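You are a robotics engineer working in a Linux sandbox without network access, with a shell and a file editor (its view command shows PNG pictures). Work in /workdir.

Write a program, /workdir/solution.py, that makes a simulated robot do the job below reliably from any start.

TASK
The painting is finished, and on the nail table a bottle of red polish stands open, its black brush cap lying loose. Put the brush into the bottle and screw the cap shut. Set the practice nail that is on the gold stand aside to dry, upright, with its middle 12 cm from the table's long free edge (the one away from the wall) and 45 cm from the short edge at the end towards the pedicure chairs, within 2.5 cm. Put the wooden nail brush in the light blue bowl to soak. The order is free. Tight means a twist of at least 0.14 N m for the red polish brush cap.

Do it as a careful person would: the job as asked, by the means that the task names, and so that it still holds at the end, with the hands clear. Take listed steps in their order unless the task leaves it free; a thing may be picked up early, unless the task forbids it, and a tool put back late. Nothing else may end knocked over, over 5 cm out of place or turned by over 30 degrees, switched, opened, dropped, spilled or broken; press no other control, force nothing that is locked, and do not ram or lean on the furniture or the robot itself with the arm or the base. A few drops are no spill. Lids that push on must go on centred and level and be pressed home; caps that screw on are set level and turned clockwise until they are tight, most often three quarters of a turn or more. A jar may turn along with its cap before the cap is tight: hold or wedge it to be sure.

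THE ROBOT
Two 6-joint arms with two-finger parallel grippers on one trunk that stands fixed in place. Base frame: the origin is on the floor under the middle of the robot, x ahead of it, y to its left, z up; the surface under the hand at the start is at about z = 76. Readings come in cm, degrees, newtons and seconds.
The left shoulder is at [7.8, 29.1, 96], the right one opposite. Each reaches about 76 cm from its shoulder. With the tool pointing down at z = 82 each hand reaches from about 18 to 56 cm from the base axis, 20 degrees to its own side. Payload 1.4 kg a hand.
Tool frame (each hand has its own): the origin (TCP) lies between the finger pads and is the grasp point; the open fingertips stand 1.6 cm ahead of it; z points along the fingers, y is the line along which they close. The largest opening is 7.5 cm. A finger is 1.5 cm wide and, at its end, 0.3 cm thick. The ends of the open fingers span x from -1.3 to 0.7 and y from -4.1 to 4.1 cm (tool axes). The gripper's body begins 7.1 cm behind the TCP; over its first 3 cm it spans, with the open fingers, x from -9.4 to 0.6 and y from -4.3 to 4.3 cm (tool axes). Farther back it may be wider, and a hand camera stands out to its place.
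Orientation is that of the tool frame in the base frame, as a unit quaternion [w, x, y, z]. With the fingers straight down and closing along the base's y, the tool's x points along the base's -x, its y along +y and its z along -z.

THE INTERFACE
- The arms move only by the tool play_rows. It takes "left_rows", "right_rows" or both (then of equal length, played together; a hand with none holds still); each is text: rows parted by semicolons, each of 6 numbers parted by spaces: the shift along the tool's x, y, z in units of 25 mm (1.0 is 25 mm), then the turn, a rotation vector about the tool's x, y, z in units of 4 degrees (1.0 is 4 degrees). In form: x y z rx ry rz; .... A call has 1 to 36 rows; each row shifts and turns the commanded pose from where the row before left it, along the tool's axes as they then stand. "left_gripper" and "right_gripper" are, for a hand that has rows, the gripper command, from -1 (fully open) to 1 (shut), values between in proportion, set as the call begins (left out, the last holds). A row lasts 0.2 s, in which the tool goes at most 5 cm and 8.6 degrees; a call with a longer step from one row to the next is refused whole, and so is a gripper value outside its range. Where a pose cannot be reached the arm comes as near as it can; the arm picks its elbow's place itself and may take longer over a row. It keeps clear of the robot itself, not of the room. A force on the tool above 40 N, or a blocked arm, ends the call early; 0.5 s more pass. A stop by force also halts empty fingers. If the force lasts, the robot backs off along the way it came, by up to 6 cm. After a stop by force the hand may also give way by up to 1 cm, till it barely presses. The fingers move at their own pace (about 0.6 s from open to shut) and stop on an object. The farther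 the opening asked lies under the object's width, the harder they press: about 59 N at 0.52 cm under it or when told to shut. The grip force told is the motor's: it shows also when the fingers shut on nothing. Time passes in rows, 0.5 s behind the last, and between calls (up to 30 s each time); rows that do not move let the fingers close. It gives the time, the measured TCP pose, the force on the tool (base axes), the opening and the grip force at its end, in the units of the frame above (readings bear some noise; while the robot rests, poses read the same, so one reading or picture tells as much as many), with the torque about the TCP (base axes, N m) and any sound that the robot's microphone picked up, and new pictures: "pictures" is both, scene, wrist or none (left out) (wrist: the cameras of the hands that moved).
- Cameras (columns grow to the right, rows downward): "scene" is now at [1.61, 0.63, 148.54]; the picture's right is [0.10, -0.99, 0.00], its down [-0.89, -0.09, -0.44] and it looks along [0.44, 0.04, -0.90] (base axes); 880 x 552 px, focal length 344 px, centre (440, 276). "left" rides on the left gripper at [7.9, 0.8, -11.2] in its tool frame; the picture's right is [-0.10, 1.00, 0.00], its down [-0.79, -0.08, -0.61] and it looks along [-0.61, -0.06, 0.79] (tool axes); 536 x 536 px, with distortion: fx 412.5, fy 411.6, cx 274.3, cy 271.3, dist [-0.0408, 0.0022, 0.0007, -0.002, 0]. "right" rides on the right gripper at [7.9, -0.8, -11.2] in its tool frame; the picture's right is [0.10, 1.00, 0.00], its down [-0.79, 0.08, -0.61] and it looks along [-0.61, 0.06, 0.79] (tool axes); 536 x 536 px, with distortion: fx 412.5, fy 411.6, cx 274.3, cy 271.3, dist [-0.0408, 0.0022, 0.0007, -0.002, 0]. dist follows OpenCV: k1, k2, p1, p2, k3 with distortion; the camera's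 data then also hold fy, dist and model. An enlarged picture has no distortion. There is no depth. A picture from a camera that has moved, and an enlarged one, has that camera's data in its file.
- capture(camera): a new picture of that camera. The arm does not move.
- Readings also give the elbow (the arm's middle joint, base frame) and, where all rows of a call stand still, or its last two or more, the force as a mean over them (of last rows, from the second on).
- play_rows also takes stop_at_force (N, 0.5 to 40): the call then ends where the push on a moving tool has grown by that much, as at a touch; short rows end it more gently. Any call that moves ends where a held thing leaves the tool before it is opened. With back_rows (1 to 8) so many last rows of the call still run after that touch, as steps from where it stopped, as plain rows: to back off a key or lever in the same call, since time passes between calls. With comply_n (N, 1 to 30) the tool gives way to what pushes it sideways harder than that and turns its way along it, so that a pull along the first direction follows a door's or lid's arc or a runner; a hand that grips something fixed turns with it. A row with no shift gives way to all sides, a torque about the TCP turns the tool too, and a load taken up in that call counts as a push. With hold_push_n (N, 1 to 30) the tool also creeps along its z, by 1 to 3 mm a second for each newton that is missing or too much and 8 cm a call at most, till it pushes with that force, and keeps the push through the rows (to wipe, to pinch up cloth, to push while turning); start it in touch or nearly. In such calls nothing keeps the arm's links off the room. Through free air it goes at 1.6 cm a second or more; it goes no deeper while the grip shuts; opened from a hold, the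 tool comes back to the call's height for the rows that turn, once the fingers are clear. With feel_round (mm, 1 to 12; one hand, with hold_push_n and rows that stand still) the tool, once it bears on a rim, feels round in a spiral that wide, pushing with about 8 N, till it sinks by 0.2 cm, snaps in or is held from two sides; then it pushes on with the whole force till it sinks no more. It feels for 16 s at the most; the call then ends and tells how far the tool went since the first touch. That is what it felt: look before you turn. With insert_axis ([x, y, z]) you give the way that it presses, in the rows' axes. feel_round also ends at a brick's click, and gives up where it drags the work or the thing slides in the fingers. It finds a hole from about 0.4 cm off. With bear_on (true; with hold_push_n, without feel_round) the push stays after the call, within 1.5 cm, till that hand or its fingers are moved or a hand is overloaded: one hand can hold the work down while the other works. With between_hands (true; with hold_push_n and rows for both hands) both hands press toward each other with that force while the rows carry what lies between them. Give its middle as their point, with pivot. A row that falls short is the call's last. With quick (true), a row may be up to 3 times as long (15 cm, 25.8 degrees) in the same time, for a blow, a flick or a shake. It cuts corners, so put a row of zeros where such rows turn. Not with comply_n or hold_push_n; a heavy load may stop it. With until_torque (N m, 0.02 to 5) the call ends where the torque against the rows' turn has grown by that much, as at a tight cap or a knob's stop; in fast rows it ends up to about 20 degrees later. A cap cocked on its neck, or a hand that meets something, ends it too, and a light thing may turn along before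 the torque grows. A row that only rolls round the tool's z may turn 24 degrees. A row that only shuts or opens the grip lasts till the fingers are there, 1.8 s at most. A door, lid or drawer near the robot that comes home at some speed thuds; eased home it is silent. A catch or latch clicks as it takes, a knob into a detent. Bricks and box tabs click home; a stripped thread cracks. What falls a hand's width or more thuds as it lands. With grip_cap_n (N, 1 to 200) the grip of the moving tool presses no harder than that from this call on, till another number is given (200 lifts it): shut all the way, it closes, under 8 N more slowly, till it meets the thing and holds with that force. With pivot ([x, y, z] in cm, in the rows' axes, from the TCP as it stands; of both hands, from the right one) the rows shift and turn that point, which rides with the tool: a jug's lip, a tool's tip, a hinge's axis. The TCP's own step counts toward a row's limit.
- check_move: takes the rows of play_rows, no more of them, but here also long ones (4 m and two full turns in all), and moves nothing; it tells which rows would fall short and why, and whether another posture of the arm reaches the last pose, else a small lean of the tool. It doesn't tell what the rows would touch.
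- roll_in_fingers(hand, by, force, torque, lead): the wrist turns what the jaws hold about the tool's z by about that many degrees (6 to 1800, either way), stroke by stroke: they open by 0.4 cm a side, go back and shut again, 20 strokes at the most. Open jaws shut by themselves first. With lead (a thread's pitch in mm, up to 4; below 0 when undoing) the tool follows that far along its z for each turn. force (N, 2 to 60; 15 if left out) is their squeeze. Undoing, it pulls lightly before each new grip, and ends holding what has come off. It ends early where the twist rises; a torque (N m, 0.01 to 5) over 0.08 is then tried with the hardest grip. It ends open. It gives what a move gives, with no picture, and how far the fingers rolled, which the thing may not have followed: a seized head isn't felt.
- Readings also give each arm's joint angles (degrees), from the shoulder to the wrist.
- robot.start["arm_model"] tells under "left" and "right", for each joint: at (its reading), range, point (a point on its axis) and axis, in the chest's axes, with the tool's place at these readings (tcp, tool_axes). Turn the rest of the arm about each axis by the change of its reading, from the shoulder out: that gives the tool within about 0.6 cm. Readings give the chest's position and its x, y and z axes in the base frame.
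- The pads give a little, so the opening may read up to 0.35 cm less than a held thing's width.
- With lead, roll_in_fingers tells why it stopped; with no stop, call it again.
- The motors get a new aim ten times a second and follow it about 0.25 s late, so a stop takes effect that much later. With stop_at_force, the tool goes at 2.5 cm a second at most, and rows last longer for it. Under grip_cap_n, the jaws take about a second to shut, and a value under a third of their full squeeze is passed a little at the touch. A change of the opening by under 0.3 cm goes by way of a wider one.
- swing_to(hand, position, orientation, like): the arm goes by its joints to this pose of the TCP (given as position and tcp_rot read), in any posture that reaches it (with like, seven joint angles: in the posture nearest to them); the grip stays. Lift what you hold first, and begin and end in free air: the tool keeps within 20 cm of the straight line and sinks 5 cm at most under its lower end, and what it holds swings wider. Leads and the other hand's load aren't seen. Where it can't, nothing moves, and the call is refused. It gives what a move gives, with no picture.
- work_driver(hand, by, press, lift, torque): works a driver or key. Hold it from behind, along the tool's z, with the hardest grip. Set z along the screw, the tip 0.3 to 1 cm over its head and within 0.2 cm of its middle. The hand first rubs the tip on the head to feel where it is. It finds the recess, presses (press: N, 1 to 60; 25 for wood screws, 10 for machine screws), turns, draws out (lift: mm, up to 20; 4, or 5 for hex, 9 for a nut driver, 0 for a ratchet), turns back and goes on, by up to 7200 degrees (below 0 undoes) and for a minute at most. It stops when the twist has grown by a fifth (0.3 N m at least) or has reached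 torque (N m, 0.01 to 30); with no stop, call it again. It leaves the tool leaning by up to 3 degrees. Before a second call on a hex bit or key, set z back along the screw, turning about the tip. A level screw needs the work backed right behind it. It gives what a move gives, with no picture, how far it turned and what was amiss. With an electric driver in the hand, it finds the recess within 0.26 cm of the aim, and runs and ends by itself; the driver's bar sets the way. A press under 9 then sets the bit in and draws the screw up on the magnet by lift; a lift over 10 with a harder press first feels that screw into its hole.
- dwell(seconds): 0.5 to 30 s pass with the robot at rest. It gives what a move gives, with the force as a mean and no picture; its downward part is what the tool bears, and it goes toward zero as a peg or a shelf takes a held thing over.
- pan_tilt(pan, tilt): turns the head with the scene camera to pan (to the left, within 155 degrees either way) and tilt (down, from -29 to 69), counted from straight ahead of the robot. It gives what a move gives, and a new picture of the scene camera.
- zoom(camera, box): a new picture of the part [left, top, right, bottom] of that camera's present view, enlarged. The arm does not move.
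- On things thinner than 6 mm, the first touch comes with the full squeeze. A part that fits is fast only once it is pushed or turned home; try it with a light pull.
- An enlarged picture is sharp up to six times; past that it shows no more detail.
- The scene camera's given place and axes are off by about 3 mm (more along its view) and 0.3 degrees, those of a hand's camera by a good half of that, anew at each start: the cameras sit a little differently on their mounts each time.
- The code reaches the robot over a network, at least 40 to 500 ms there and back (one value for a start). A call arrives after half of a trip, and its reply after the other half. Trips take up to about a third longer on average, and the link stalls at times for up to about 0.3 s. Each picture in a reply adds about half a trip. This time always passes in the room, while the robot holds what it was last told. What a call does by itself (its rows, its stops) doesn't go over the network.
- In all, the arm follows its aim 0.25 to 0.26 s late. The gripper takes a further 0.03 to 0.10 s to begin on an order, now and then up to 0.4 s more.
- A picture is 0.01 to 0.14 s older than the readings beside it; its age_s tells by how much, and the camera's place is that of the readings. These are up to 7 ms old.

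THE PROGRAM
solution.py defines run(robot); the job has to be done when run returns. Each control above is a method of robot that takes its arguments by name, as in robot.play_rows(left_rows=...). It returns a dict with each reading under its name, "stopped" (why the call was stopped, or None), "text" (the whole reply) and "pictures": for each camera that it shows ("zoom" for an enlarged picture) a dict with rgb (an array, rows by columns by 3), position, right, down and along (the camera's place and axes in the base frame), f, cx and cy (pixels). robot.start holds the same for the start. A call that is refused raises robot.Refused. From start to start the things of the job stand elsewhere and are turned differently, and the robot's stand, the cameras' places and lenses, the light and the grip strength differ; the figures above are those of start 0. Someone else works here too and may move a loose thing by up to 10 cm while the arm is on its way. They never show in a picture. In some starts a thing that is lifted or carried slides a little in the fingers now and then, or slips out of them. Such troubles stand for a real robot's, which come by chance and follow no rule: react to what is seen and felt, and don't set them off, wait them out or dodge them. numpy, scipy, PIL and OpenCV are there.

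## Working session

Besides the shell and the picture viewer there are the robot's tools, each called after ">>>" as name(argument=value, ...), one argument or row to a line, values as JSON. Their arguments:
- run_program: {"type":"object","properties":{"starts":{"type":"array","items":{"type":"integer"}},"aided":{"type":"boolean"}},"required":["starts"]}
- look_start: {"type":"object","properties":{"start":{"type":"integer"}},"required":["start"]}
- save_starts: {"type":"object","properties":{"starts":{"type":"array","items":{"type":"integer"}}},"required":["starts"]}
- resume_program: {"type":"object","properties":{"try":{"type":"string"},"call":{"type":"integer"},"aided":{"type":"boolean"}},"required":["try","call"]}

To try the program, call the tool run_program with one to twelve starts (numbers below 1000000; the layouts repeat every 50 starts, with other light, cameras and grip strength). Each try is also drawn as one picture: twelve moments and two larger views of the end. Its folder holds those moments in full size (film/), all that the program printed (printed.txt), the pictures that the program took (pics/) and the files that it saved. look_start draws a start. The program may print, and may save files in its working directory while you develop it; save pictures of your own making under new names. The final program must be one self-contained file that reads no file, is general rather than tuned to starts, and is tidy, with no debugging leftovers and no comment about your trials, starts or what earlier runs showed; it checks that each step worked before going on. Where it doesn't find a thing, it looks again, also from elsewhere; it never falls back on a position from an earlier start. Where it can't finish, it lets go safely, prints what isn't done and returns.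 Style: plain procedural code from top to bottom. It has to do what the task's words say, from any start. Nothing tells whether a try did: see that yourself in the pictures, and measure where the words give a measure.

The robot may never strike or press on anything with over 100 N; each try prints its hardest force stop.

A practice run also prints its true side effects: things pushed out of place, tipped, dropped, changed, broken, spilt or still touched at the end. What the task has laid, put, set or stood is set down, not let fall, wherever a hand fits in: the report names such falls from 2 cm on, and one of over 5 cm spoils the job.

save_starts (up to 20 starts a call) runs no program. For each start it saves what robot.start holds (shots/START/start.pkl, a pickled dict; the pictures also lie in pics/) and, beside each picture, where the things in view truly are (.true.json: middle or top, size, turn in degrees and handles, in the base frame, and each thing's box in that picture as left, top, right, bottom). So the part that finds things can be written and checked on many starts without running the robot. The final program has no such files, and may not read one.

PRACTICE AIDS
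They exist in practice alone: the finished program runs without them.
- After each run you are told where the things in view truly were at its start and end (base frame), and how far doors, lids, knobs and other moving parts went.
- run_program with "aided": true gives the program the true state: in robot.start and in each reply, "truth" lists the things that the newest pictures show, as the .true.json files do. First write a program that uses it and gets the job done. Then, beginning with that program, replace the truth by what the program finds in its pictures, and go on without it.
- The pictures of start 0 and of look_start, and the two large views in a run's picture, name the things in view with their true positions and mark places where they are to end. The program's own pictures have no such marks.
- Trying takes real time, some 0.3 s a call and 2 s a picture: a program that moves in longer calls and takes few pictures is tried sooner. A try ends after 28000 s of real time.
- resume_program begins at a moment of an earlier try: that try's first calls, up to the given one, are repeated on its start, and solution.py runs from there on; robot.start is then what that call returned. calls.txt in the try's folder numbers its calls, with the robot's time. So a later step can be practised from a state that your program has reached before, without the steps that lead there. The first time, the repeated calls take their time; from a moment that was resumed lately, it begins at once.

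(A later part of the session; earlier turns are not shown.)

```bash
cd /workdir && grep -h "^survey" runs/0[4-7][0-8]*/log.txt runs/0[4-6]9*/log.txt | grep -o "brush \[[^]]*\] \[[0-9.]*\]" | sed 's/.*\[\([0-9.]*\)\]$/\1/' | sort -n | awk '{a[NR]=$1} END{for(i=1;i<=30;i++) printf a[i]" "; print "n="NR, "median", a[int(NR/2)]}'; grep -H "^survey" runs/0[4-7][0-8]*/log.txt runs/0[4-6]9*/log.txt | grep "brush \[[^]]*\] \[0\.[56]" | sed 's/:survey.*| brush/ brush/' | cut -c1-90; sed -n 231,247p src/c_see.py
```

```text
0.6 0.62 0.65 0.66 0.68 0.89 0.89 0.91 0.91 0.91 0.91 0.94 0.94 0.94 0.96 0.96 0.96 0.96 0.96 0.99 0.99 1.02 1.02 1.02 1.02 1.02 1.02 1.04 1.04 1.04 n=413 median 1.48
runs/051_start1020/log.txt brush [-2.3 -51.7] [0.6] missing []
runs/053_start1081/log.txt brush [63.4 -18.4] [0.65] missing []
runs/072_start3028/log.txt brush [38.5 26.3] [0.68] missing []
runs/072_start3028/log.txt brush [38.8 27.] [0.66] missing []
runs/049_start1030/log.txt brush [61.5 -25.5] [0.62] missing []
def find_thing(world, pictures, name):
    """The place (x, y, yaw) where a thing fits best in these pictures, or None, and how well its parts fit there.

    What stands at the table's far ends counts for less."""
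    finds = []
    for picture in pictures:
        eye = picture["position"]
        decoys = np.reshape([place for other, place in world["things"].items() if other in SHUT_BOTTLES], (-1, 3))
        if name == "cap":  # a shut bottle's cap looks like one that lies farther along the line of sight
            decoys = decoys + (decoys - eye) * 3.4 / (eye[2] - TABLE_Z - CAP_SEAT)
        fitted = [fit_resting(picture, name, guess) for guess in np.array(first_guesses(picture, name))
                  if table_margin(world, guess) > -1 and np.hypot(*guess[:2]) < 90
                  and distance(guess, eye) < 1.5 * (eye[2] - TABLE_Z)]
        finds += [(place, fits) for place, fits in fitted if (distance(decoys, place) > 2.6).all()]
    middle = world["table"]["corner"] + world["table"]["axes"] @ world["table"]["size"] / 2
    scores = [min(fits) + np.mean(fits) - 0.03 * max(distance(place, middle) - 50, 0) for place, fits in finds]
    return finds[np.argmax(scores)] if finds else (None, [0.0])
```

```bash
cd /workdir; cmp solution.py dev/final_v9.py && echo same; diff -r src dev/src_v9; grep -n "usual_share" src/*.py | head -20; cat dev/final.sh
```

```text
same
diff -r src/c_see.py dev/src_v9/c_see.py
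36d35
< BRUSH_ON_BACK = [("wood", BRUSH_BACK @ turn([180, 0, 0]) + 1.0 * UP, 0.7, 0.4)]
diff -r src/f_survey.py dev/src_v9/f_survey.py
199,207c199,203
<     """How far a hand's picture shows the place to grip a thing from where it is thought to be."""
<     known, lower = world["things"][name], 0.0
<     place, fits = fit_resting(picture, name, known)
<     if name == "brush":  # only a close view tells whether it has fallen on its back
<         on_back = fit_parts(picture, name, BRUSH_ON_BACK, known)
<         if min(on_back[1]) > min(fits):
<             (place, fits), lower = on_back, 0.6
<     note("  again", name, place - known, np.array(fits), lower)  # DEBUG
<     if min(fits) < FOUND / 2 or distance(place, known) > 1.5:
---
>     """How far a hand's picture shows a thing from where it is thought to be."""
>     place, fits = fit_resting(picture, name, world["things"][name])
>     shift = (place - world["things"][name]) * [1, 1, 0]
>     note("  again", name, place - world["things"][name], np.array(fits))  # DEBUG
>     if min(fits) < FOUND / 2 or np.linalg.norm(shift) > 1.5:
209c205
<     return np.r_[(place - known)[:2], -lower]
---
>     return shift
diff -r src/g_work.py dev/src_v9/g_work.py
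14c14
<     pose, source = shifted(pose, shift), shifted(source, shift * [1, 1, 0])
---
>     pose, source = shifted(pose, shift), shifted(source, shift)
26c26
<     world[hand]["load"] = dict(name=name, pose=np.linalg.inv(pose) @ source, source=source, sliding=False, tries=0)
---
>     world[hand]["load"] = {"name": name, "pose": np.linalg.inv(grasp), "source": source, "sliding": False, "tries": 0}
src/c_see.py:189:    for share, (colour, points, usual_share, usual_fill) in zip(shares[0], parts):
src/c_see.py:192:        fits.append(share / usual_share * min(1.0, fill / usual_fill))
#!/bin/bash
cd /workdir; cat src/a_head.py $(ls src/[b-z]_*.py) | grep -v '# DEBUG' > solution.py; python3 -m py_compile solution.py
awk 'length > 120 {print FILENAME": "FNR": "length}' solution.py
```

```bash
cd /workdir; sed -n 20,42p src/c_see.py; sed -n 175,225p src/c_see.py; grep -n "FOUND" src/*.py; sed -n 1,40p src/g_work.py; cat /tmp/exp_b.py
```

```text
BOTTLE_BODY = rings((1.72, 0), (1.72, 3.2))
BRUSH_BACK = rounded_block(9.5, 3.6, (0.2, -1.0), (0, -0.6), (0, 0.5), (0.45, 1.0))
BOWL_WALL = rings((3.5, 0), (6.4, 2.0), (7.1, 5.6), (6.2, 5.6))
# A thing's convex parts: colour, points, and the shares of the outline and of the inside that usually show it.
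# Its origin is under its middle; the cap's is in its opening.
PARTS = {
    "pink bottle": [("pink", POLISH, 0.4, 0.4)],
    "coral bottle": [("coral", POLISH, 0.4, 0.4)],
    "capped bottle": [("black", CAP_BODY + 4.2 * UP, 0.7, 0.4), ("red", POLISH, 0.2, 0.25)],
    "bottle": [("red", POLISH, 0.55, 0.4), ("dark", rings((0.76, 4.85)), 0.7, 0.1)],
    "cap": [("black", CAP_BODY, 0.7, 0.4), ("reddish", CAP_BRISTLES, 0.7, 0.3)],
    "stand": [("gold", rings((1.82, 0), (1.84, 0.45), (1.7, 0.6)), 0.6, 0.4)],
    "brush": [("wood", BRUSH_BACK + 2.4 * UP, 0.6, 0.4)],
    "bowl": [("blue", rings((6.95, 5.5)), 0.7, 0.4)],
}
BRUSH_ON_SIDE = [("wood", BRUSH_BACK @ turn([90, 0, 0]) + 1.8 * UP, 0.8, 0.4)]
BRUSH_ON_BACK = [("wood", BRUSH_BACK @ turn([180, 0, 0]) + 1.0 * UP, 0.7, 0.4)]
SHUT_BOTTLES = {"capped bottle", "pink bottle", "coral bottle"}
BOTTLES = SHUT_BOTTLES | {"bottle"}
# Convex solids that hold each thing whole, for keeping clear of it.
SOLIDS = {
    "bottle": [BOTTLE_BODY, rings((0.8, 3.2), (0.8, NECK_TOP))],
    "cap": [CAP_BODY, CAP_STEM, CAP_BRISTLES],
        depths = (points - picture["position"]) @ picture["along"]
        if depths.min() > 1:
            hull = cv2.convexHull(np.round(project(picture, points)).astype(np.int32))
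            cv2.fillConvexPoly(mask, hull, 1)
            cv2.polylines(mask, [hull], True, 1, 1 + int(2 * grow * picture["f"] / depths.mean()))
    return mask > 0


def fit_parts(picture, name, parts, place):
    """Fit a thing that rests near a place (x, y, yaw); gives the place and each part's fit, about 1 at best."""
    size = 2.0 if name == "bowl" else 1.3 if name == "brush" else 1.0
    place, shares = fit_outline([picture], parts, lambda numbers: resting_pose(name, *numbers), place, [3, 3, 40],
                                size * np.array([1.5, 1.0, 0.6, 0.3, 0.2, 0.15]))
    fits = []
    for share, (colour, points, usual_share, usual_fill) in zip(shares[0], parts):
        inside = silhouette(picture, [placed(points, resting_pose(name, *place))])
        fill = (paint(picture, colour)[inside] > 0).sum() / max(inside.sum(), 1)
        fits.append(share / usual_share * min(1.0, fill / usual_fill))
        note("    part", name, colour, place, share, fill, level=3)  # DEBUG
    return place, fits


def fit_resting(picture, name, place):
    """The best fit among the ways in which a thing may rest."""
    ways = [PARTS[name]] + [BRUSH_ON_SIDE] * (name == "brush")
    return max((fit_parts(picture, name, parts, place) for parts in ways), key=lambda found: min(found[1]))


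def blobs(picture, colour, height, least, most):
    """Patches of a colour whose areas lie between these bounds, each as points at this height."""
    _, labels, stats, _ = cv2.connectedComponentsWithStats((paint(picture, colour) > 0).astype(np.uint8))
    found = []
    for label in 1 + np.flatnonzero(stats[1:, 4] > 12):
        left, top, width, rows, area = stats[label]
        pixels = np.argwhere(labels[top:top + rows, left:left + width] == label)[::1 + area // 400, ::-1]
        points = on_table(picture, pixels + [left, top], height)
        if least < area * ((points.mean(0) - picture["position"]) @ picture["along"] / picture["f"]) ** 2 < most:
            found.append(points)
    return found


def first_guesses(picture, name):
    if name == "cap":
        stems = [stem.mean(0) for stem in blobs(picture, "reddish", 1.3, 0.25, 14)]
        bodies = [body.mean(0) for body in blobs(picture, "black", 1.1, 3, 22)]
        return [[*(body + 1.75 * unit(stem - body))[:2], bearing(stem - body)]
                for body in bodies for stem in stems if 2 < np.linalg.norm(stem - body) < 7]
    height, least, most = {"stand": (0.4, 1.5, 16), "brush": (2.6, 10, 55), "bowl": (5.5, 25, 260),
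                           "capped bottle": (6.1, 3, 14)}.get(name, (1.8, 2.5, 16))
    guesses = []
    for points in blobs(picture, PARTS[name][0][0], height, least, most):
src/f_survey.py:4:FOUND = 0.5  # the least fit at which a thing counts as seen
src/f_survey.py:82:        if max(fits) > FOUND / 2 and view is not None and name in ("bottle", "capped bottle", "cap"):
src/f_survey.py:85:        if min(fits) > FOUND:
src/f_survey.py:207:    if min(fits) < FOUND / 2 or distance(place, known) > 1.5:
# ---------------------------------------------------------------- taking and setting down

LOW = 2.0  # a load is carried at this height where nothing is in its way
EMPTY = 0.6  # fingers that shut farther than this hold nothing


def pick_up(world, hand, name, source, grasp):
    hold, pose = HOLDS[name], source @ grasp
    travel(world, hand, pose, HIGH)
    set_fingers(world, hand, hold["opening"])
    watch(world, hand)
    move(world, hand, raised(pose, 4.5))
    shift = find_again(world, watch(world, hand), name)
    pose, source = shifted(pose, shift), shifted(source, shift * [1, 1, 0])
    settle(world, hand, raised(pose, 4), 0.4)
    settle(world, hand, raised(pose, 1.2), 0.25)
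    beyond = 0.55 if name == "stand" else TOUCH  # its foot is so flat that the fingertips have to meet the table
    if np.linalg.norm(move(world, hand, raised(pose, -beyond), 0.5, touching=True)) > beyond + 0.7:
        raise RuntimeError("the fingers do not get down round the " + name)
    del world["things"][name]
    width = set_fingers(world, hand, 0, hold["squeeze"])
    note(" grip", name, width, origin(true_pose(world, hand)) - origin(pose), world["reply"][hand + "_contact_force"])  # DEBUG
    if not hold["widths"][0] < width < hold["widths"][1]:
        set_fingers(world, hand, hold["opening"])
        raise RuntimeError("the fingers have not got hold of the " + name)
    world[hand]["load"] = dict(name=name, pose=np.linalg.inv(pose) @ source, source=source, sliding=False, tries=0)


def check_load(world, hand):
    name = world[hand]["load"]["name"]
    if opening(world, hand) < EMPTY:
        raise RuntimeError("the %s has slipped out of the fingers" % name)


def tool_for(world, hand, target):
    """The pose of the tool that gives its load the target pose."""
    return target @ np.linalg.inv(world[hand]["load"]["pose"])


def release(world, hand):
JOBS = {"putting the nail brush in the bowl": (brush_soaks, soak_brush)}
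MOST_SETBACKS = 3
_new_world = new_world
def new_world(robot):
    world = _new_world(robot); world["seated"] = True
    return world
```

```bash
cd /workdir; sed -i 's/BRUSH_BACK + 2.4 \* UP, 0.6, 0.4/BRUSH_BACK + 2.4 * UP, 0.68, 0.4/; s/+ 1.8 \* UP, 0.8, 0.4)\]/+ 1.8 * UP, 0.9, 0.4)]/; s/+ 1.0 \* UP, 0.7, 0.4)\]/+ 1.0 * UP, 0.8, 0.4)]/' src/c_see.py; diff src/c_see.py dev/src_v9/c_see.py; dev/mk.sh /tmp/exp_b.py
```

```text
32c32
<     "brush": [("wood", BRUSH_BACK + 2.4 * UP, 0.68, 0.4)],
---
>     "brush": [("wood", BRUSH_BACK + 2.4 * UP, 0.6, 0.4)],
35,36c35
< BRUSH_ON_SIDE = [("wood", BRUSH_BACK @ turn([90, 0, 0]) + 1.8 * UP, 0.9, 0.4)]
< BRUSH_ON_BACK = [("wood", BRUSH_BACK @ turn([180, 0, 0]) + 1.0 * UP, 0.8, 0.4)]
---
> BRUSH_ON_SIDE = [("wood", BRUSH_BACK @ turn([90, 0, 0]) + 1.8 * UP, 0.8, 0.4)]
```

>>> resume_program(
  try="078_start5048",
  call=330,
)

```text
start 5048: the program ran to its end; ended at 782 s after 122 calls; force stops 0; side effects: nail brush was dropped, not set down; nail brush was let fall 7 cm into its place; picture: runs/080_start5048/film.png
truly, at the start (base frame, cm): red polish middle [49.1, 10.8, 78.4], turned 45.0 degrees; practice nail on the gold stand middle [61.4, 4.5, 77.3], turned 138.0 degrees; nail table top [60.5, -2.5, 76.0], turned 0.0 degrees; nail brush middle [60.8, 14.6, 77.7], turned 64.0 degrees; soak bowl middle [39.9, -22.4, 78.8], turned -93.0 degrees; red polish brush cap middle [40.3, -5.1, 77.1], turned 0.0 degrees; pink polish brush cap middle [55.0, 5.0, 80.2], turned -90.0 degrees; pink polish middle [55.0, 5.0, 78.4], turned -90.0 degrees; practice nail on the grey stand middle [54.7, -18.5, 77.3], turned 0.0 degrees; coral polish brush cap middle [61.0, -2.0, 80.2], turned -70.0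 degrees; coral polish middle [61.0, -2.0, 78.4], turned -70.0 degrees; practice nail on the black stand middle [55.9, -26.0, 77.3], turned 0.0 degrees; nail lamp key middle [71.0, 25.0, 85.9], slid to -0.0 (shut 0.0, open 0.2)
truly, at the end (base frame, cm): red polish middle [49.6, 11.0, 78.4], turned 70.0 degrees; practice nail on the gold stand middle [61.4, 4.5, 77.3], turned 138.0 degrees; nail table top [60.5, -2.5, 76.0], turned 0.0 degrees; nail brush middle [45.9, -19.5, 77.7], turned -18.0 degrees; soak bowl middle [40.6, -26.3, 78.8], turned -92.0 degrees
truly, parts that move: nail lamp key slides from 0 (shut) to 2 (open) mm: -0 at the start, -0 to -0 on the way, -0 at the end
Setback in putting the nail brush in the bowl: the fingers have not got hold of the brush.
Setback in putting the nail brush in the bowl: the fingers have not got hold of the brush.
Setback in putting the nail brush in the bowl: the fingers have not got hold of the brush.
Setback in putting the nail brush in the bowl: neither hand can get at the brush.
Not done: putting the nail brush in the bowl.
```

```bash
cd /workdir; cp dev/final_v9.py solution.py
```

```text
(no output)
```

```bash
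cd /workdir; grep -n -E "again|grip|brush|Setback" runs/080_start5048/printed.txt | cut -c1-220 | head -70; grep -n -A8 "^HOLDS" src/*.py
```

```text
1:Setback in putting the nail brush in the bowl: the fingers have not got hold of the brush.
2:Setback in putting the nail brush in the bowl: the fingers have not got hold of the brush.
3:Setback in putting the nail brush in the bowl: the fingers have not got hold of the brush.
4:Setback in putting the nail brush in the bowl: neither hand can get at the brush.
5:Not done: putting the nail brush in the bowl.
src/e_plan.py:6:HOLDS = {
src/e_plan.py-7-    "cap": dict(point=[0, 0, 1.1], opening=3.8, widths=(1.6, 2.5), squeeze=50, alike=1),
src/e_plan.py-8-    "stand": dict(point=[0, 0, 1.0], opening=5.2, widths=(3.1, 4.1), squeeze=20, alike=len(TURNS)),
src/e_plan.py-9-    "brush": dict(point=[0, 0, 2.3], opening=7.0, widths=(2.8, 5.2), squeeze=25, alike=2),
src/e_plan.py-10-    "bowl": dict(point=[0, 6.5, 5.4], opening=3.8, widths=(0.15, 2.2), squeeze=10, alike=len(TURNS)),
src/e_plan.py-11-    **dict.fromkeys(BOTTLES, dict(point=[0, 0, 2.0], opening=4.9, widths=(2.9, 3.8), squeeze=45, alike=len(TURNS))),
src/e_plan.py-12-}
src/e_plan.py-13-# Yaws, rolls and distances from the middle, where the fingers have a choice of them.
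src/e_plan.py-14-SKEWS = {"cap": ([0, 180, -22, 22, 158, 202], [0, -12, 12], [0]),
```

View /workdir/runs/080_start5048/film.png

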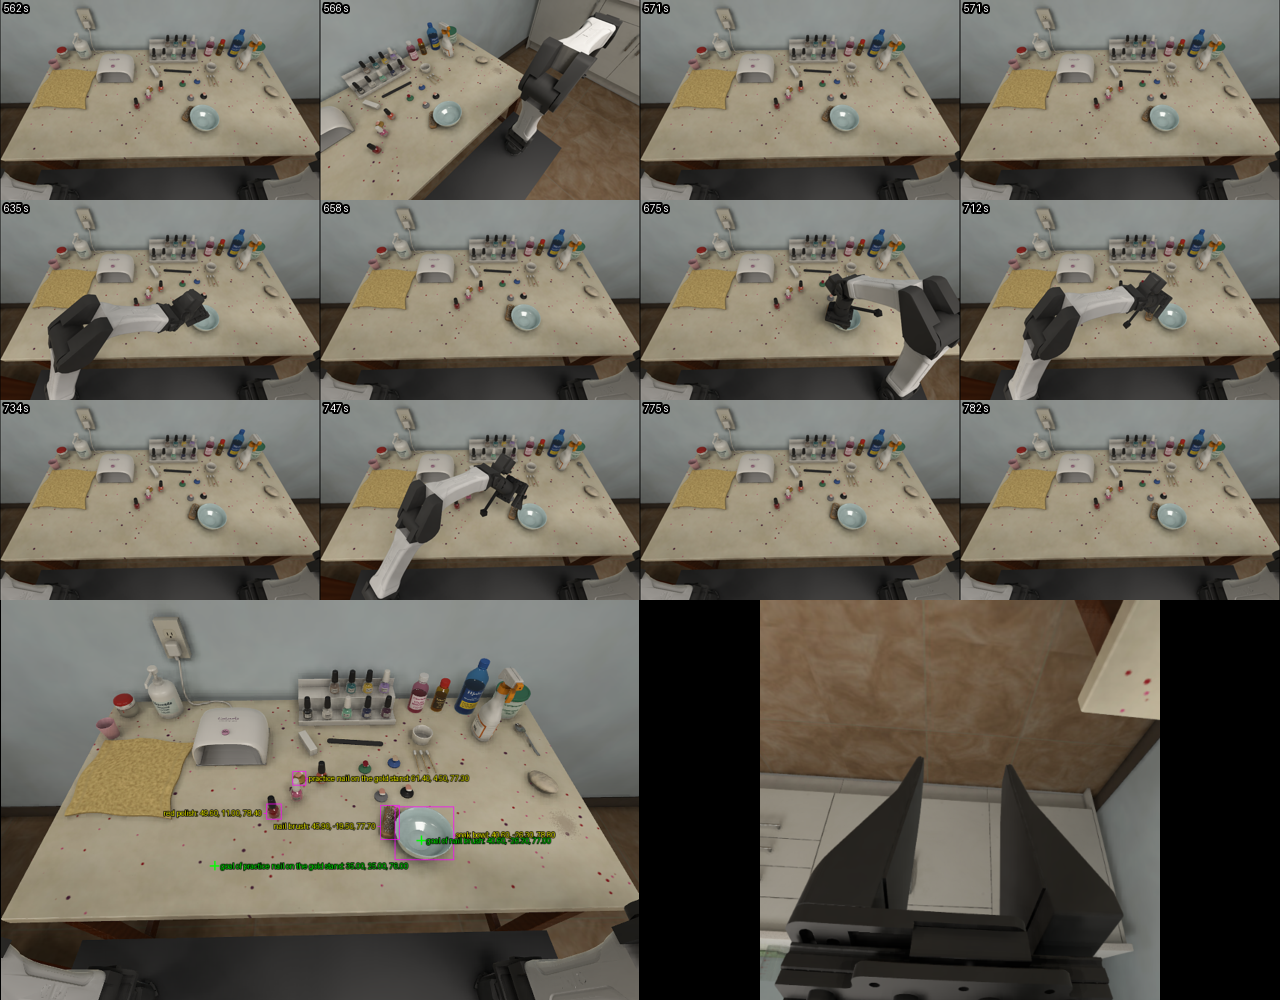

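```bash
cd /workdir; ls runs/080_start5048/; grep -h -n -E "again| grip |brush" runs/080_start5048/*log* 2>/dev/null | grep -v "part " | cut -c1-200 | head -60
```

```text
calls.txt
film
film.png
log.txt
more.txt
pics
printed.txt
solution.py
trace.txt
world625.pkl
world658.pkl
world698.pkl
world733.pkl
world774.pkl
1:survey | pink bottle [54.8 5.6] [1.37] | coral bottle [60.8 -1.4] [1.48] | capped bottle [49.6 11.6] [1.21 2.34] | stand [61.5 5.1] [0.81] | brush [44.1 -14.7] [0.64] | bowl [40.1 -21.9] [1.43] miss
10:plan brush inf 30.11 [22.71 24.48] [5.52 3.44]
13:  again brush [0.32 -0.52 -9.96] [0.9] 0.60
14: grip brush 0.00 [0.06 -0.08 0.02] [0.6, -0.2, 1.6]
15:SETBACK 650.10 the fingers have not got hold of the brush
16:survey | brush [44.4 -15.9] [0.99] | bowl [40.3 -22.7] [1.43] missing []
22:  again bowl [-0. -0.04 3.76] [0.69] 0.00
23: grip bowl 1.24 [-0.13 -0.24 -0.43] [0.6, 1.0, 1.0]
26:plan brush inf 20.57 [12.66 12.66] [inf 3.98]
29:  again brush [0.45 -0.08 -0.65] [0.98] 0.60
30: grip brush 0.00 [0.01 -0.2 -0.04] [-1.1, 1.4, 1.7]
31:SETBACK 725.80 the fingers have not got hold of the brush
32:survey | brush [45. -18.1] [1.29] missing []
33:plan brush inf 27.59 [19.58 20.02] [inf 3.97]
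35:   bare brush 0.36
37:  again brush [0.74 0.06 -0.21] [0.88] 0.60
38: grip brush 0.00 [-0.17 0.06 -0.52] [-3.1, 2.1, 0.8]
39:SETBACK 765.20 the fingers have not got hold of the brush
40:survey | brush [45.4 -18.6] [1.1] missing []
41:plan brush inf inf [inf inf] [inf 3.98]
42:SETBACK 774.50 neither hand can get at the brush
```

```bash
cd /workdir; ls runs/080_start5048/pics | grep png | tr '\n' ' '; sed -n 1,45p runs/080_start5048/log.txt | cut -c1-170; tail -45 runs/080_start5048/calls.txt | cut -c1-200 | head -30
```

```text
376_scene.png 377_scene.png 378_scene.png 379_scene.png 380_scene.png 381_zoom.png 382_zoom.png 383_zoom.png 384_zoom.png 385_zoom.png 387_left.png 389_left.png 391_left.png 393_left.png 397_right.png 399_right.png 401_right.png 403_right.png 407_scene.png 408_left.png 410_scene.png 411_left.png 420_scene.png 421_zoom.png 422_zoom.png 423_zoom.png 424_zoom.png 425_zoom.png 428_scene.png 429_right.png 431_scene.png 432_right.png 442_scene.png 443_zoom.png 444_zoom.png 445_zoom.png 446_zoom.png 447_zoom.png 450_scene.png 451_left.png 453_scene.png 454_left.png 462_scene.png 463_zoom.png 464_zoom.png 465_zoom.png 466_zoom.png 467_zoom.png 470_scene.png 471_left.png 473_scene.png 474_left.png 487_scene.png 488_zoom.png 489_zoom.png 490_zoom.png 491_zoom.png 492_zoom.png 493_scene.png 494_zoom.png 495_zoom.png 496_zoom.png 497_zoom.png 498_zoom.png survey | pink bottle [54.8 5.6] [1.37] | coral bottle [60.8 -1.4] [1.48] | capped bottle [49.6 11.6] [1.21 2.34] | stand [61.5 5.1] [0.81] | brush [44.1 -14.7] [0.64] | b
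look left 15 13 91.49 [0.46 0.66 0.15 0.42 -1.1 -4.34] [0.49 0.73 0.15 0.42 -1.1 -4.19]
look left 10 9 70.52 [-0.03 -0.17 -0.23 0.08 0.2 0.2] [0.8 -0.03 -0.03 -0.24 -0.09 -4.08]
look left 7 7 40.57 [0.04 0.3 -0.13 0.81 -0.14 -0.02] [0.52 0.63 -0.04 2.04 -2.46 -3.78]
look left 17 16 126.59 [-0.13 0.03 0.09 0.13 -0.17 0.1] [-0.07 0.69 0.06 0.5 -0.83 -4.46]
look right 10 9 52.43 [0.43 -0.15 -0.37 -2.01 3.84 -0.09] [0.45 -0.21 -0.37 -2.01 3.84 -0.24]
look right 10 10 74.93 [0.25 -0.86 0.22 -0.13 -0.21 0.33] [0.74 -0.94 -0.33 -3.61 2.35 -0.27]
look right 21 20 146.80 [0.17 -0.43 -0.7 -0.7 0.27 0.02] [0.92 -0.88 -1.4 -4.05 2.87 -0.45]
look right 17 16 123.76 [-0.16 0.11 0.28 -0.34 -0.03 -0.11] [0.39 -0.03 -0.48 -1.94 4.19 0.05]
plan brush inf 30.11 [22.71 24.48] [5.52 3.44]
 relay left [-30. 51. 24. 4.2] [35. -10. 76.] 5.12
look left 11 11 63.64 [-0.21 0.01 0.03 0.13 0.17 -0.55] [0.6 0.81 0.03 3.29 -3.07 -2.52]
  again brush [0.32 -0.52 -9.96] [0.9] 0.60
 grip brush 0.00 [0.06 -0.08 0.02] [0.6, -0.2, 1.6]
SETBACK 650.10 the fingers have not got hold of the brush
survey | brush [44.4 -15.9] [0.99] | bowl [40.3 -22.7] [1.43] missing []
 room bowl [-3.2 -1.85 0.] 1.58 3.96
 room bowl [-1.85 -3.2 0.] 1.58 3.75
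 room bowl [-0. -3.7 0.] 1.58 3.51
look right 7 7 52.19 [0.04 0.15 -0.09 0.11 0.09 -0.06] [0.37 -0.36 -0.4 -2.34 3.72 -0.26]
look right 3 3 23.66 [-0.01 0.06 0.01 0. 0.04 0.02] [0.27 -0.19 -0.39 -2.33 3.76 0.06]
  again bowl [-0. -0.04 3.76] [0.69] 0.00
 grip bowl 1.24 [-0.13 -0.24 -0.43] [0.6, 1.0, 1.0]
 eased bowl [0.52 0.47 0.29] [0.3 -0. 0.33] None
survey | bowl [40.9 -25.7] [1.43] missing []
plan brush inf 20.57 [12.66 12.66] [inf 3.98]
 relay left [-30. 45. 0. 4.2] [45. -10. 76.] 5.66
look left 13 11 70.79 [-0.01 -0.02 0.03 0.07 -0.13 -0.04] [0.69 0.91 -0.24 2.78 -3.14 -2.81]
  again brush [0.45 -0.08 -0.65] [0.98] 0.60
 grip brush 0.00 [0.01 -0.2 -0.04] [-1.1, 1.4, 1.7]
SETBACK 725.80 the fingers have not got hold of the brush
survey | brush [45. -18.1] [1.29] missing []
plan brush inf 27.59 [19.58 20.02] [inf 3.97]
 relay left [-30. 38. -24. 4.2] [40. -10. 76.] 5.67
   bare brush 0.36
look left 16 13 78.54 [0.03 -0.12 0.1 -0.17 -0.42 -0.15] [0.83 0.77 -0.54 1.02 -3.96 -2.69]
  again brush [0.74 0.06 -0.21] [0.88] 0.60
 grip brush 0.00 [-0.17 0.06 -0.52] [-3.1, 2.1, 0.8]
SETBACK 765.20 the fingers have not got hold of the brush
survey | brush [45.4 -18.6] [1.1] missing []
plan brush inf inf [inf inf] [inf 3.98]
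SETBACK 774.50 neither hand can get at the brush
survey missing []
END None
408 715.1 s capture
409 716.3 s play_rows
410 717.3 s play_rows
411 718.5 s play_rows
412 719.9 s play_rows
413 723.9 s play_rows
414 725.8 s play_rows
415 733.9 s play_rows
416 734.2 s capture
417 734.6 s zoom
418 735.1 s zoom
419 735.6 s zoom
420 736.0 s zoom
421 736.9 s zoom
422 745.2 s play_rows
423 746.8 s play_rows
424 747.0 s capture
425 747.5 s capture
426 749.5 s play_rows
427 749.9 s capture
428 750.3 s capture
429 751.6 s play_rows
430 752.6 s play_rows
431 753.6 s play_rows
432 754.6 s play_rows
433 755.8 s play_rows
434 756.7 s play_rows
435 757.7 s play_rows
436 759.1 s play_rows
437 763.3 s play_rows
```

```bash
cd /workdir; python3 -c "
from PIL import Image
d='runs/080_start5048/pics/'
n=['411_left.png','454_left.png','474_left.png']
im=Image.new('RGB',(536*3,536))
for i,f in enumerate(n): im.paste(Image.open(d+f),(536*i,0))
im.save('pics/back_080.png')"; sed -n 1,32p src/e_plan.py; grep -n -A32 "^def grasps" src/e_plan.py
```

```text
# ---------------------------------------------------------------- choosing grasps and ways

TURNS = np.arange(0.0, 360, 15)
# How each thing is taken: the point that the fingers aim at, their opening, the bounds of its width,
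# the squeeze in newtons, and in how many of the turns it is the same to them.
HOLDS = {
    "cap": dict(point=[0, 0, 1.1], opening=3.8, widths=(1.6, 2.5), squeeze=50, alike=1),
    "stand": dict(point=[0, 0, 1.0], opening=5.2, widths=(3.1, 4.1), squeeze=20, alike=len(TURNS)),
    "brush": dict(point=[0, 0, 2.3], opening=7.0, widths=(2.8, 5.2), squeeze=25, alike=2),
    "bowl": dict(point=[0, 6.5, 5.4], opening=3.8, widths=(0.15, 2.2), squeeze=10, alike=len(TURNS)),
    **dict.fromkeys(BOTTLES, dict(point=[0, 0, 2.0], opening=4.9, widths=(2.9, 3.8), squeeze=45, alike=len(TURNS))),
}
# Yaws, rolls and distances from the middle, where the fingers have a choice of them.
SKEWS = {"cap": ([0, 180, -22, 22, 158, 202], [0, -12, 12], [0]),
         "brush": ([0, -15, 15, -30, 30], [0, -12, 12, -24, 24], [0, 2.5, 4.2]),
         "bowl": ([0, 180], [0], [0])}
EASE = 3.7  # what is in the way is slid aside by no more than this
LEAVING = 5.4  # the fingers open no wider than this to let go
TOUCH = 0.2  # how far the tool is sent beyond what it is to touch
CAP_LEAN = -33  # with this lean the cap can be brought upright without the camera meeting the table


def grasps_of(name):
    """Poses of the tool in a thing's own frame, and the yaw, lean, roll and distance from the middle of each."""
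    hold, rest = HOLDS[name], resting_pose(name, 0, 0)
    leans = [CAP_LEAN] * (name == "cap") + [-15, 0, 15, 28, 38, 45, 51]
    yaws, rolls, offsets = SKEWS.get(name, [[0]] * 3)
    kinds = np.array(list(itertools.product(yaws, leans, rolls, offsets)), float)
    poses = pose_at(placed(hold["point"] - kinds[:, 3:] * [1, 0, 0], rest), tool_axes(*kinds.T[:3]))
    points = hand_points("left", hold["opening"])
    sunk = np.maximum(TABLE_Z - placed(points, poses)[..., 2].min(1), 0)
    poses = shifted(poses, (sunk / poses[:, 2, 2])[:, None] * poses[:, :3, 2])
23:def grasps_of(name):
24-    """Poses of the tool in a thing's own frame, and the yaw, lean, roll and distance from the middle of each."""
25-    hold, rest = HOLDS[name], resting_pose(name, 0, 0)
26-    leans = [CAP_LEAN] * (name == "cap") + [-15, 0, 15, 28, 38, 45, 51]
27-    yaws, rolls, offsets = SKEWS.get(name, [[0]] * 3)
28-    kinds = np.array(list(itertools.product(yaws, leans, rolls, offsets)), float)
29-    poses = pose_at(placed(hold["point"] - kinds[:, 3:] * [1, 0, 0], rest), tool_axes(*kinds.T[:3]))
30-    points = hand_points("left", hold["opening"])
31-    sunk = np.maximum(TABLE_Z - placed(points, poses)[..., 2].min(1), 0)
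32-    poses = shifted(poses, (sunk / poses[:, 2, 2])[:, None] * poses[:, :3, 2])
33-    if name == "brush":  # a skewed hand has to come down with a finger on either side of it
34-        x, y, z = np.moveaxis(placed(points, poses), -1, 0)
35-        beside = (abs(x) < 5) & (z < TABLE_Z + 3.4)
36-        across = np.sign(points[:, 1])
37-        left, right = [np.where(beside & (across == side), side * y, 4).min(1) for side in (1, -1)]
38-        fits = left + right > 4.7
39-        poses, kinds = shifted(poses, np.outer(right - left, [0, 0.5, 0]))[fits], kinds[fits]
40-    return np.linalg.inv(rest) @ poses, kinds
41-
42-
43-def pose_costs(world, hand, poses, width, space):
44-    """How awkward each pose of the tool is: by the joints' play, the room round it and any setback there."""
45-    flat = poses.reshape(-1, 4, 4)
46-    costs = np.full(len(flat), np.inf)
47-    hopeful = np.flatnonzero(inverse(hand, flat)[1] > -8)
48-    points = hand_points(hand, width)
49-    for first in range(0, len(hopeful), 1000):
50-        some = hopeful[first:first + 1000]
51-        spare = joints_for(world, hand, flat[some])[1]
52-        clear = clearance(space, hand_cloud(hand, flat[some], points))
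53-        costs[some] = np.where((spare > 3) & (clear > 0.4), 25 / spare.clip(3, 30) + 3 / clear.clip(0.4, 4), np.inf)
54-    for mishap in world[hand]["mishaps"]:
55-        alike = abs(flat - mishap)[:, :3, :3].max((1, 2)) < 0.15
```

View /workdir/pics/back_080.png

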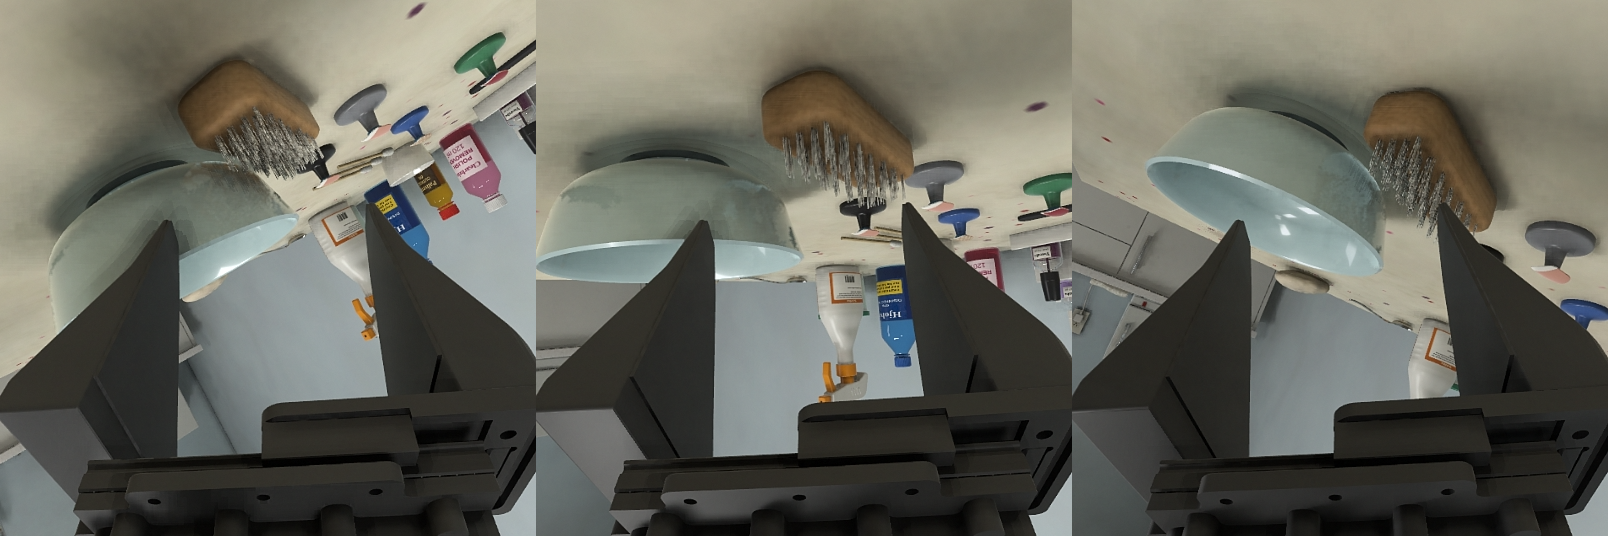

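```bash
cd /workdir; cp -r src dev/src_v10_dropped; cp dev/src_v9/*.py src/; cp dev/final_v9.py solution.py; cmp solution.py runs/078_start5048/solution.py && echo same
```

```text
same
```

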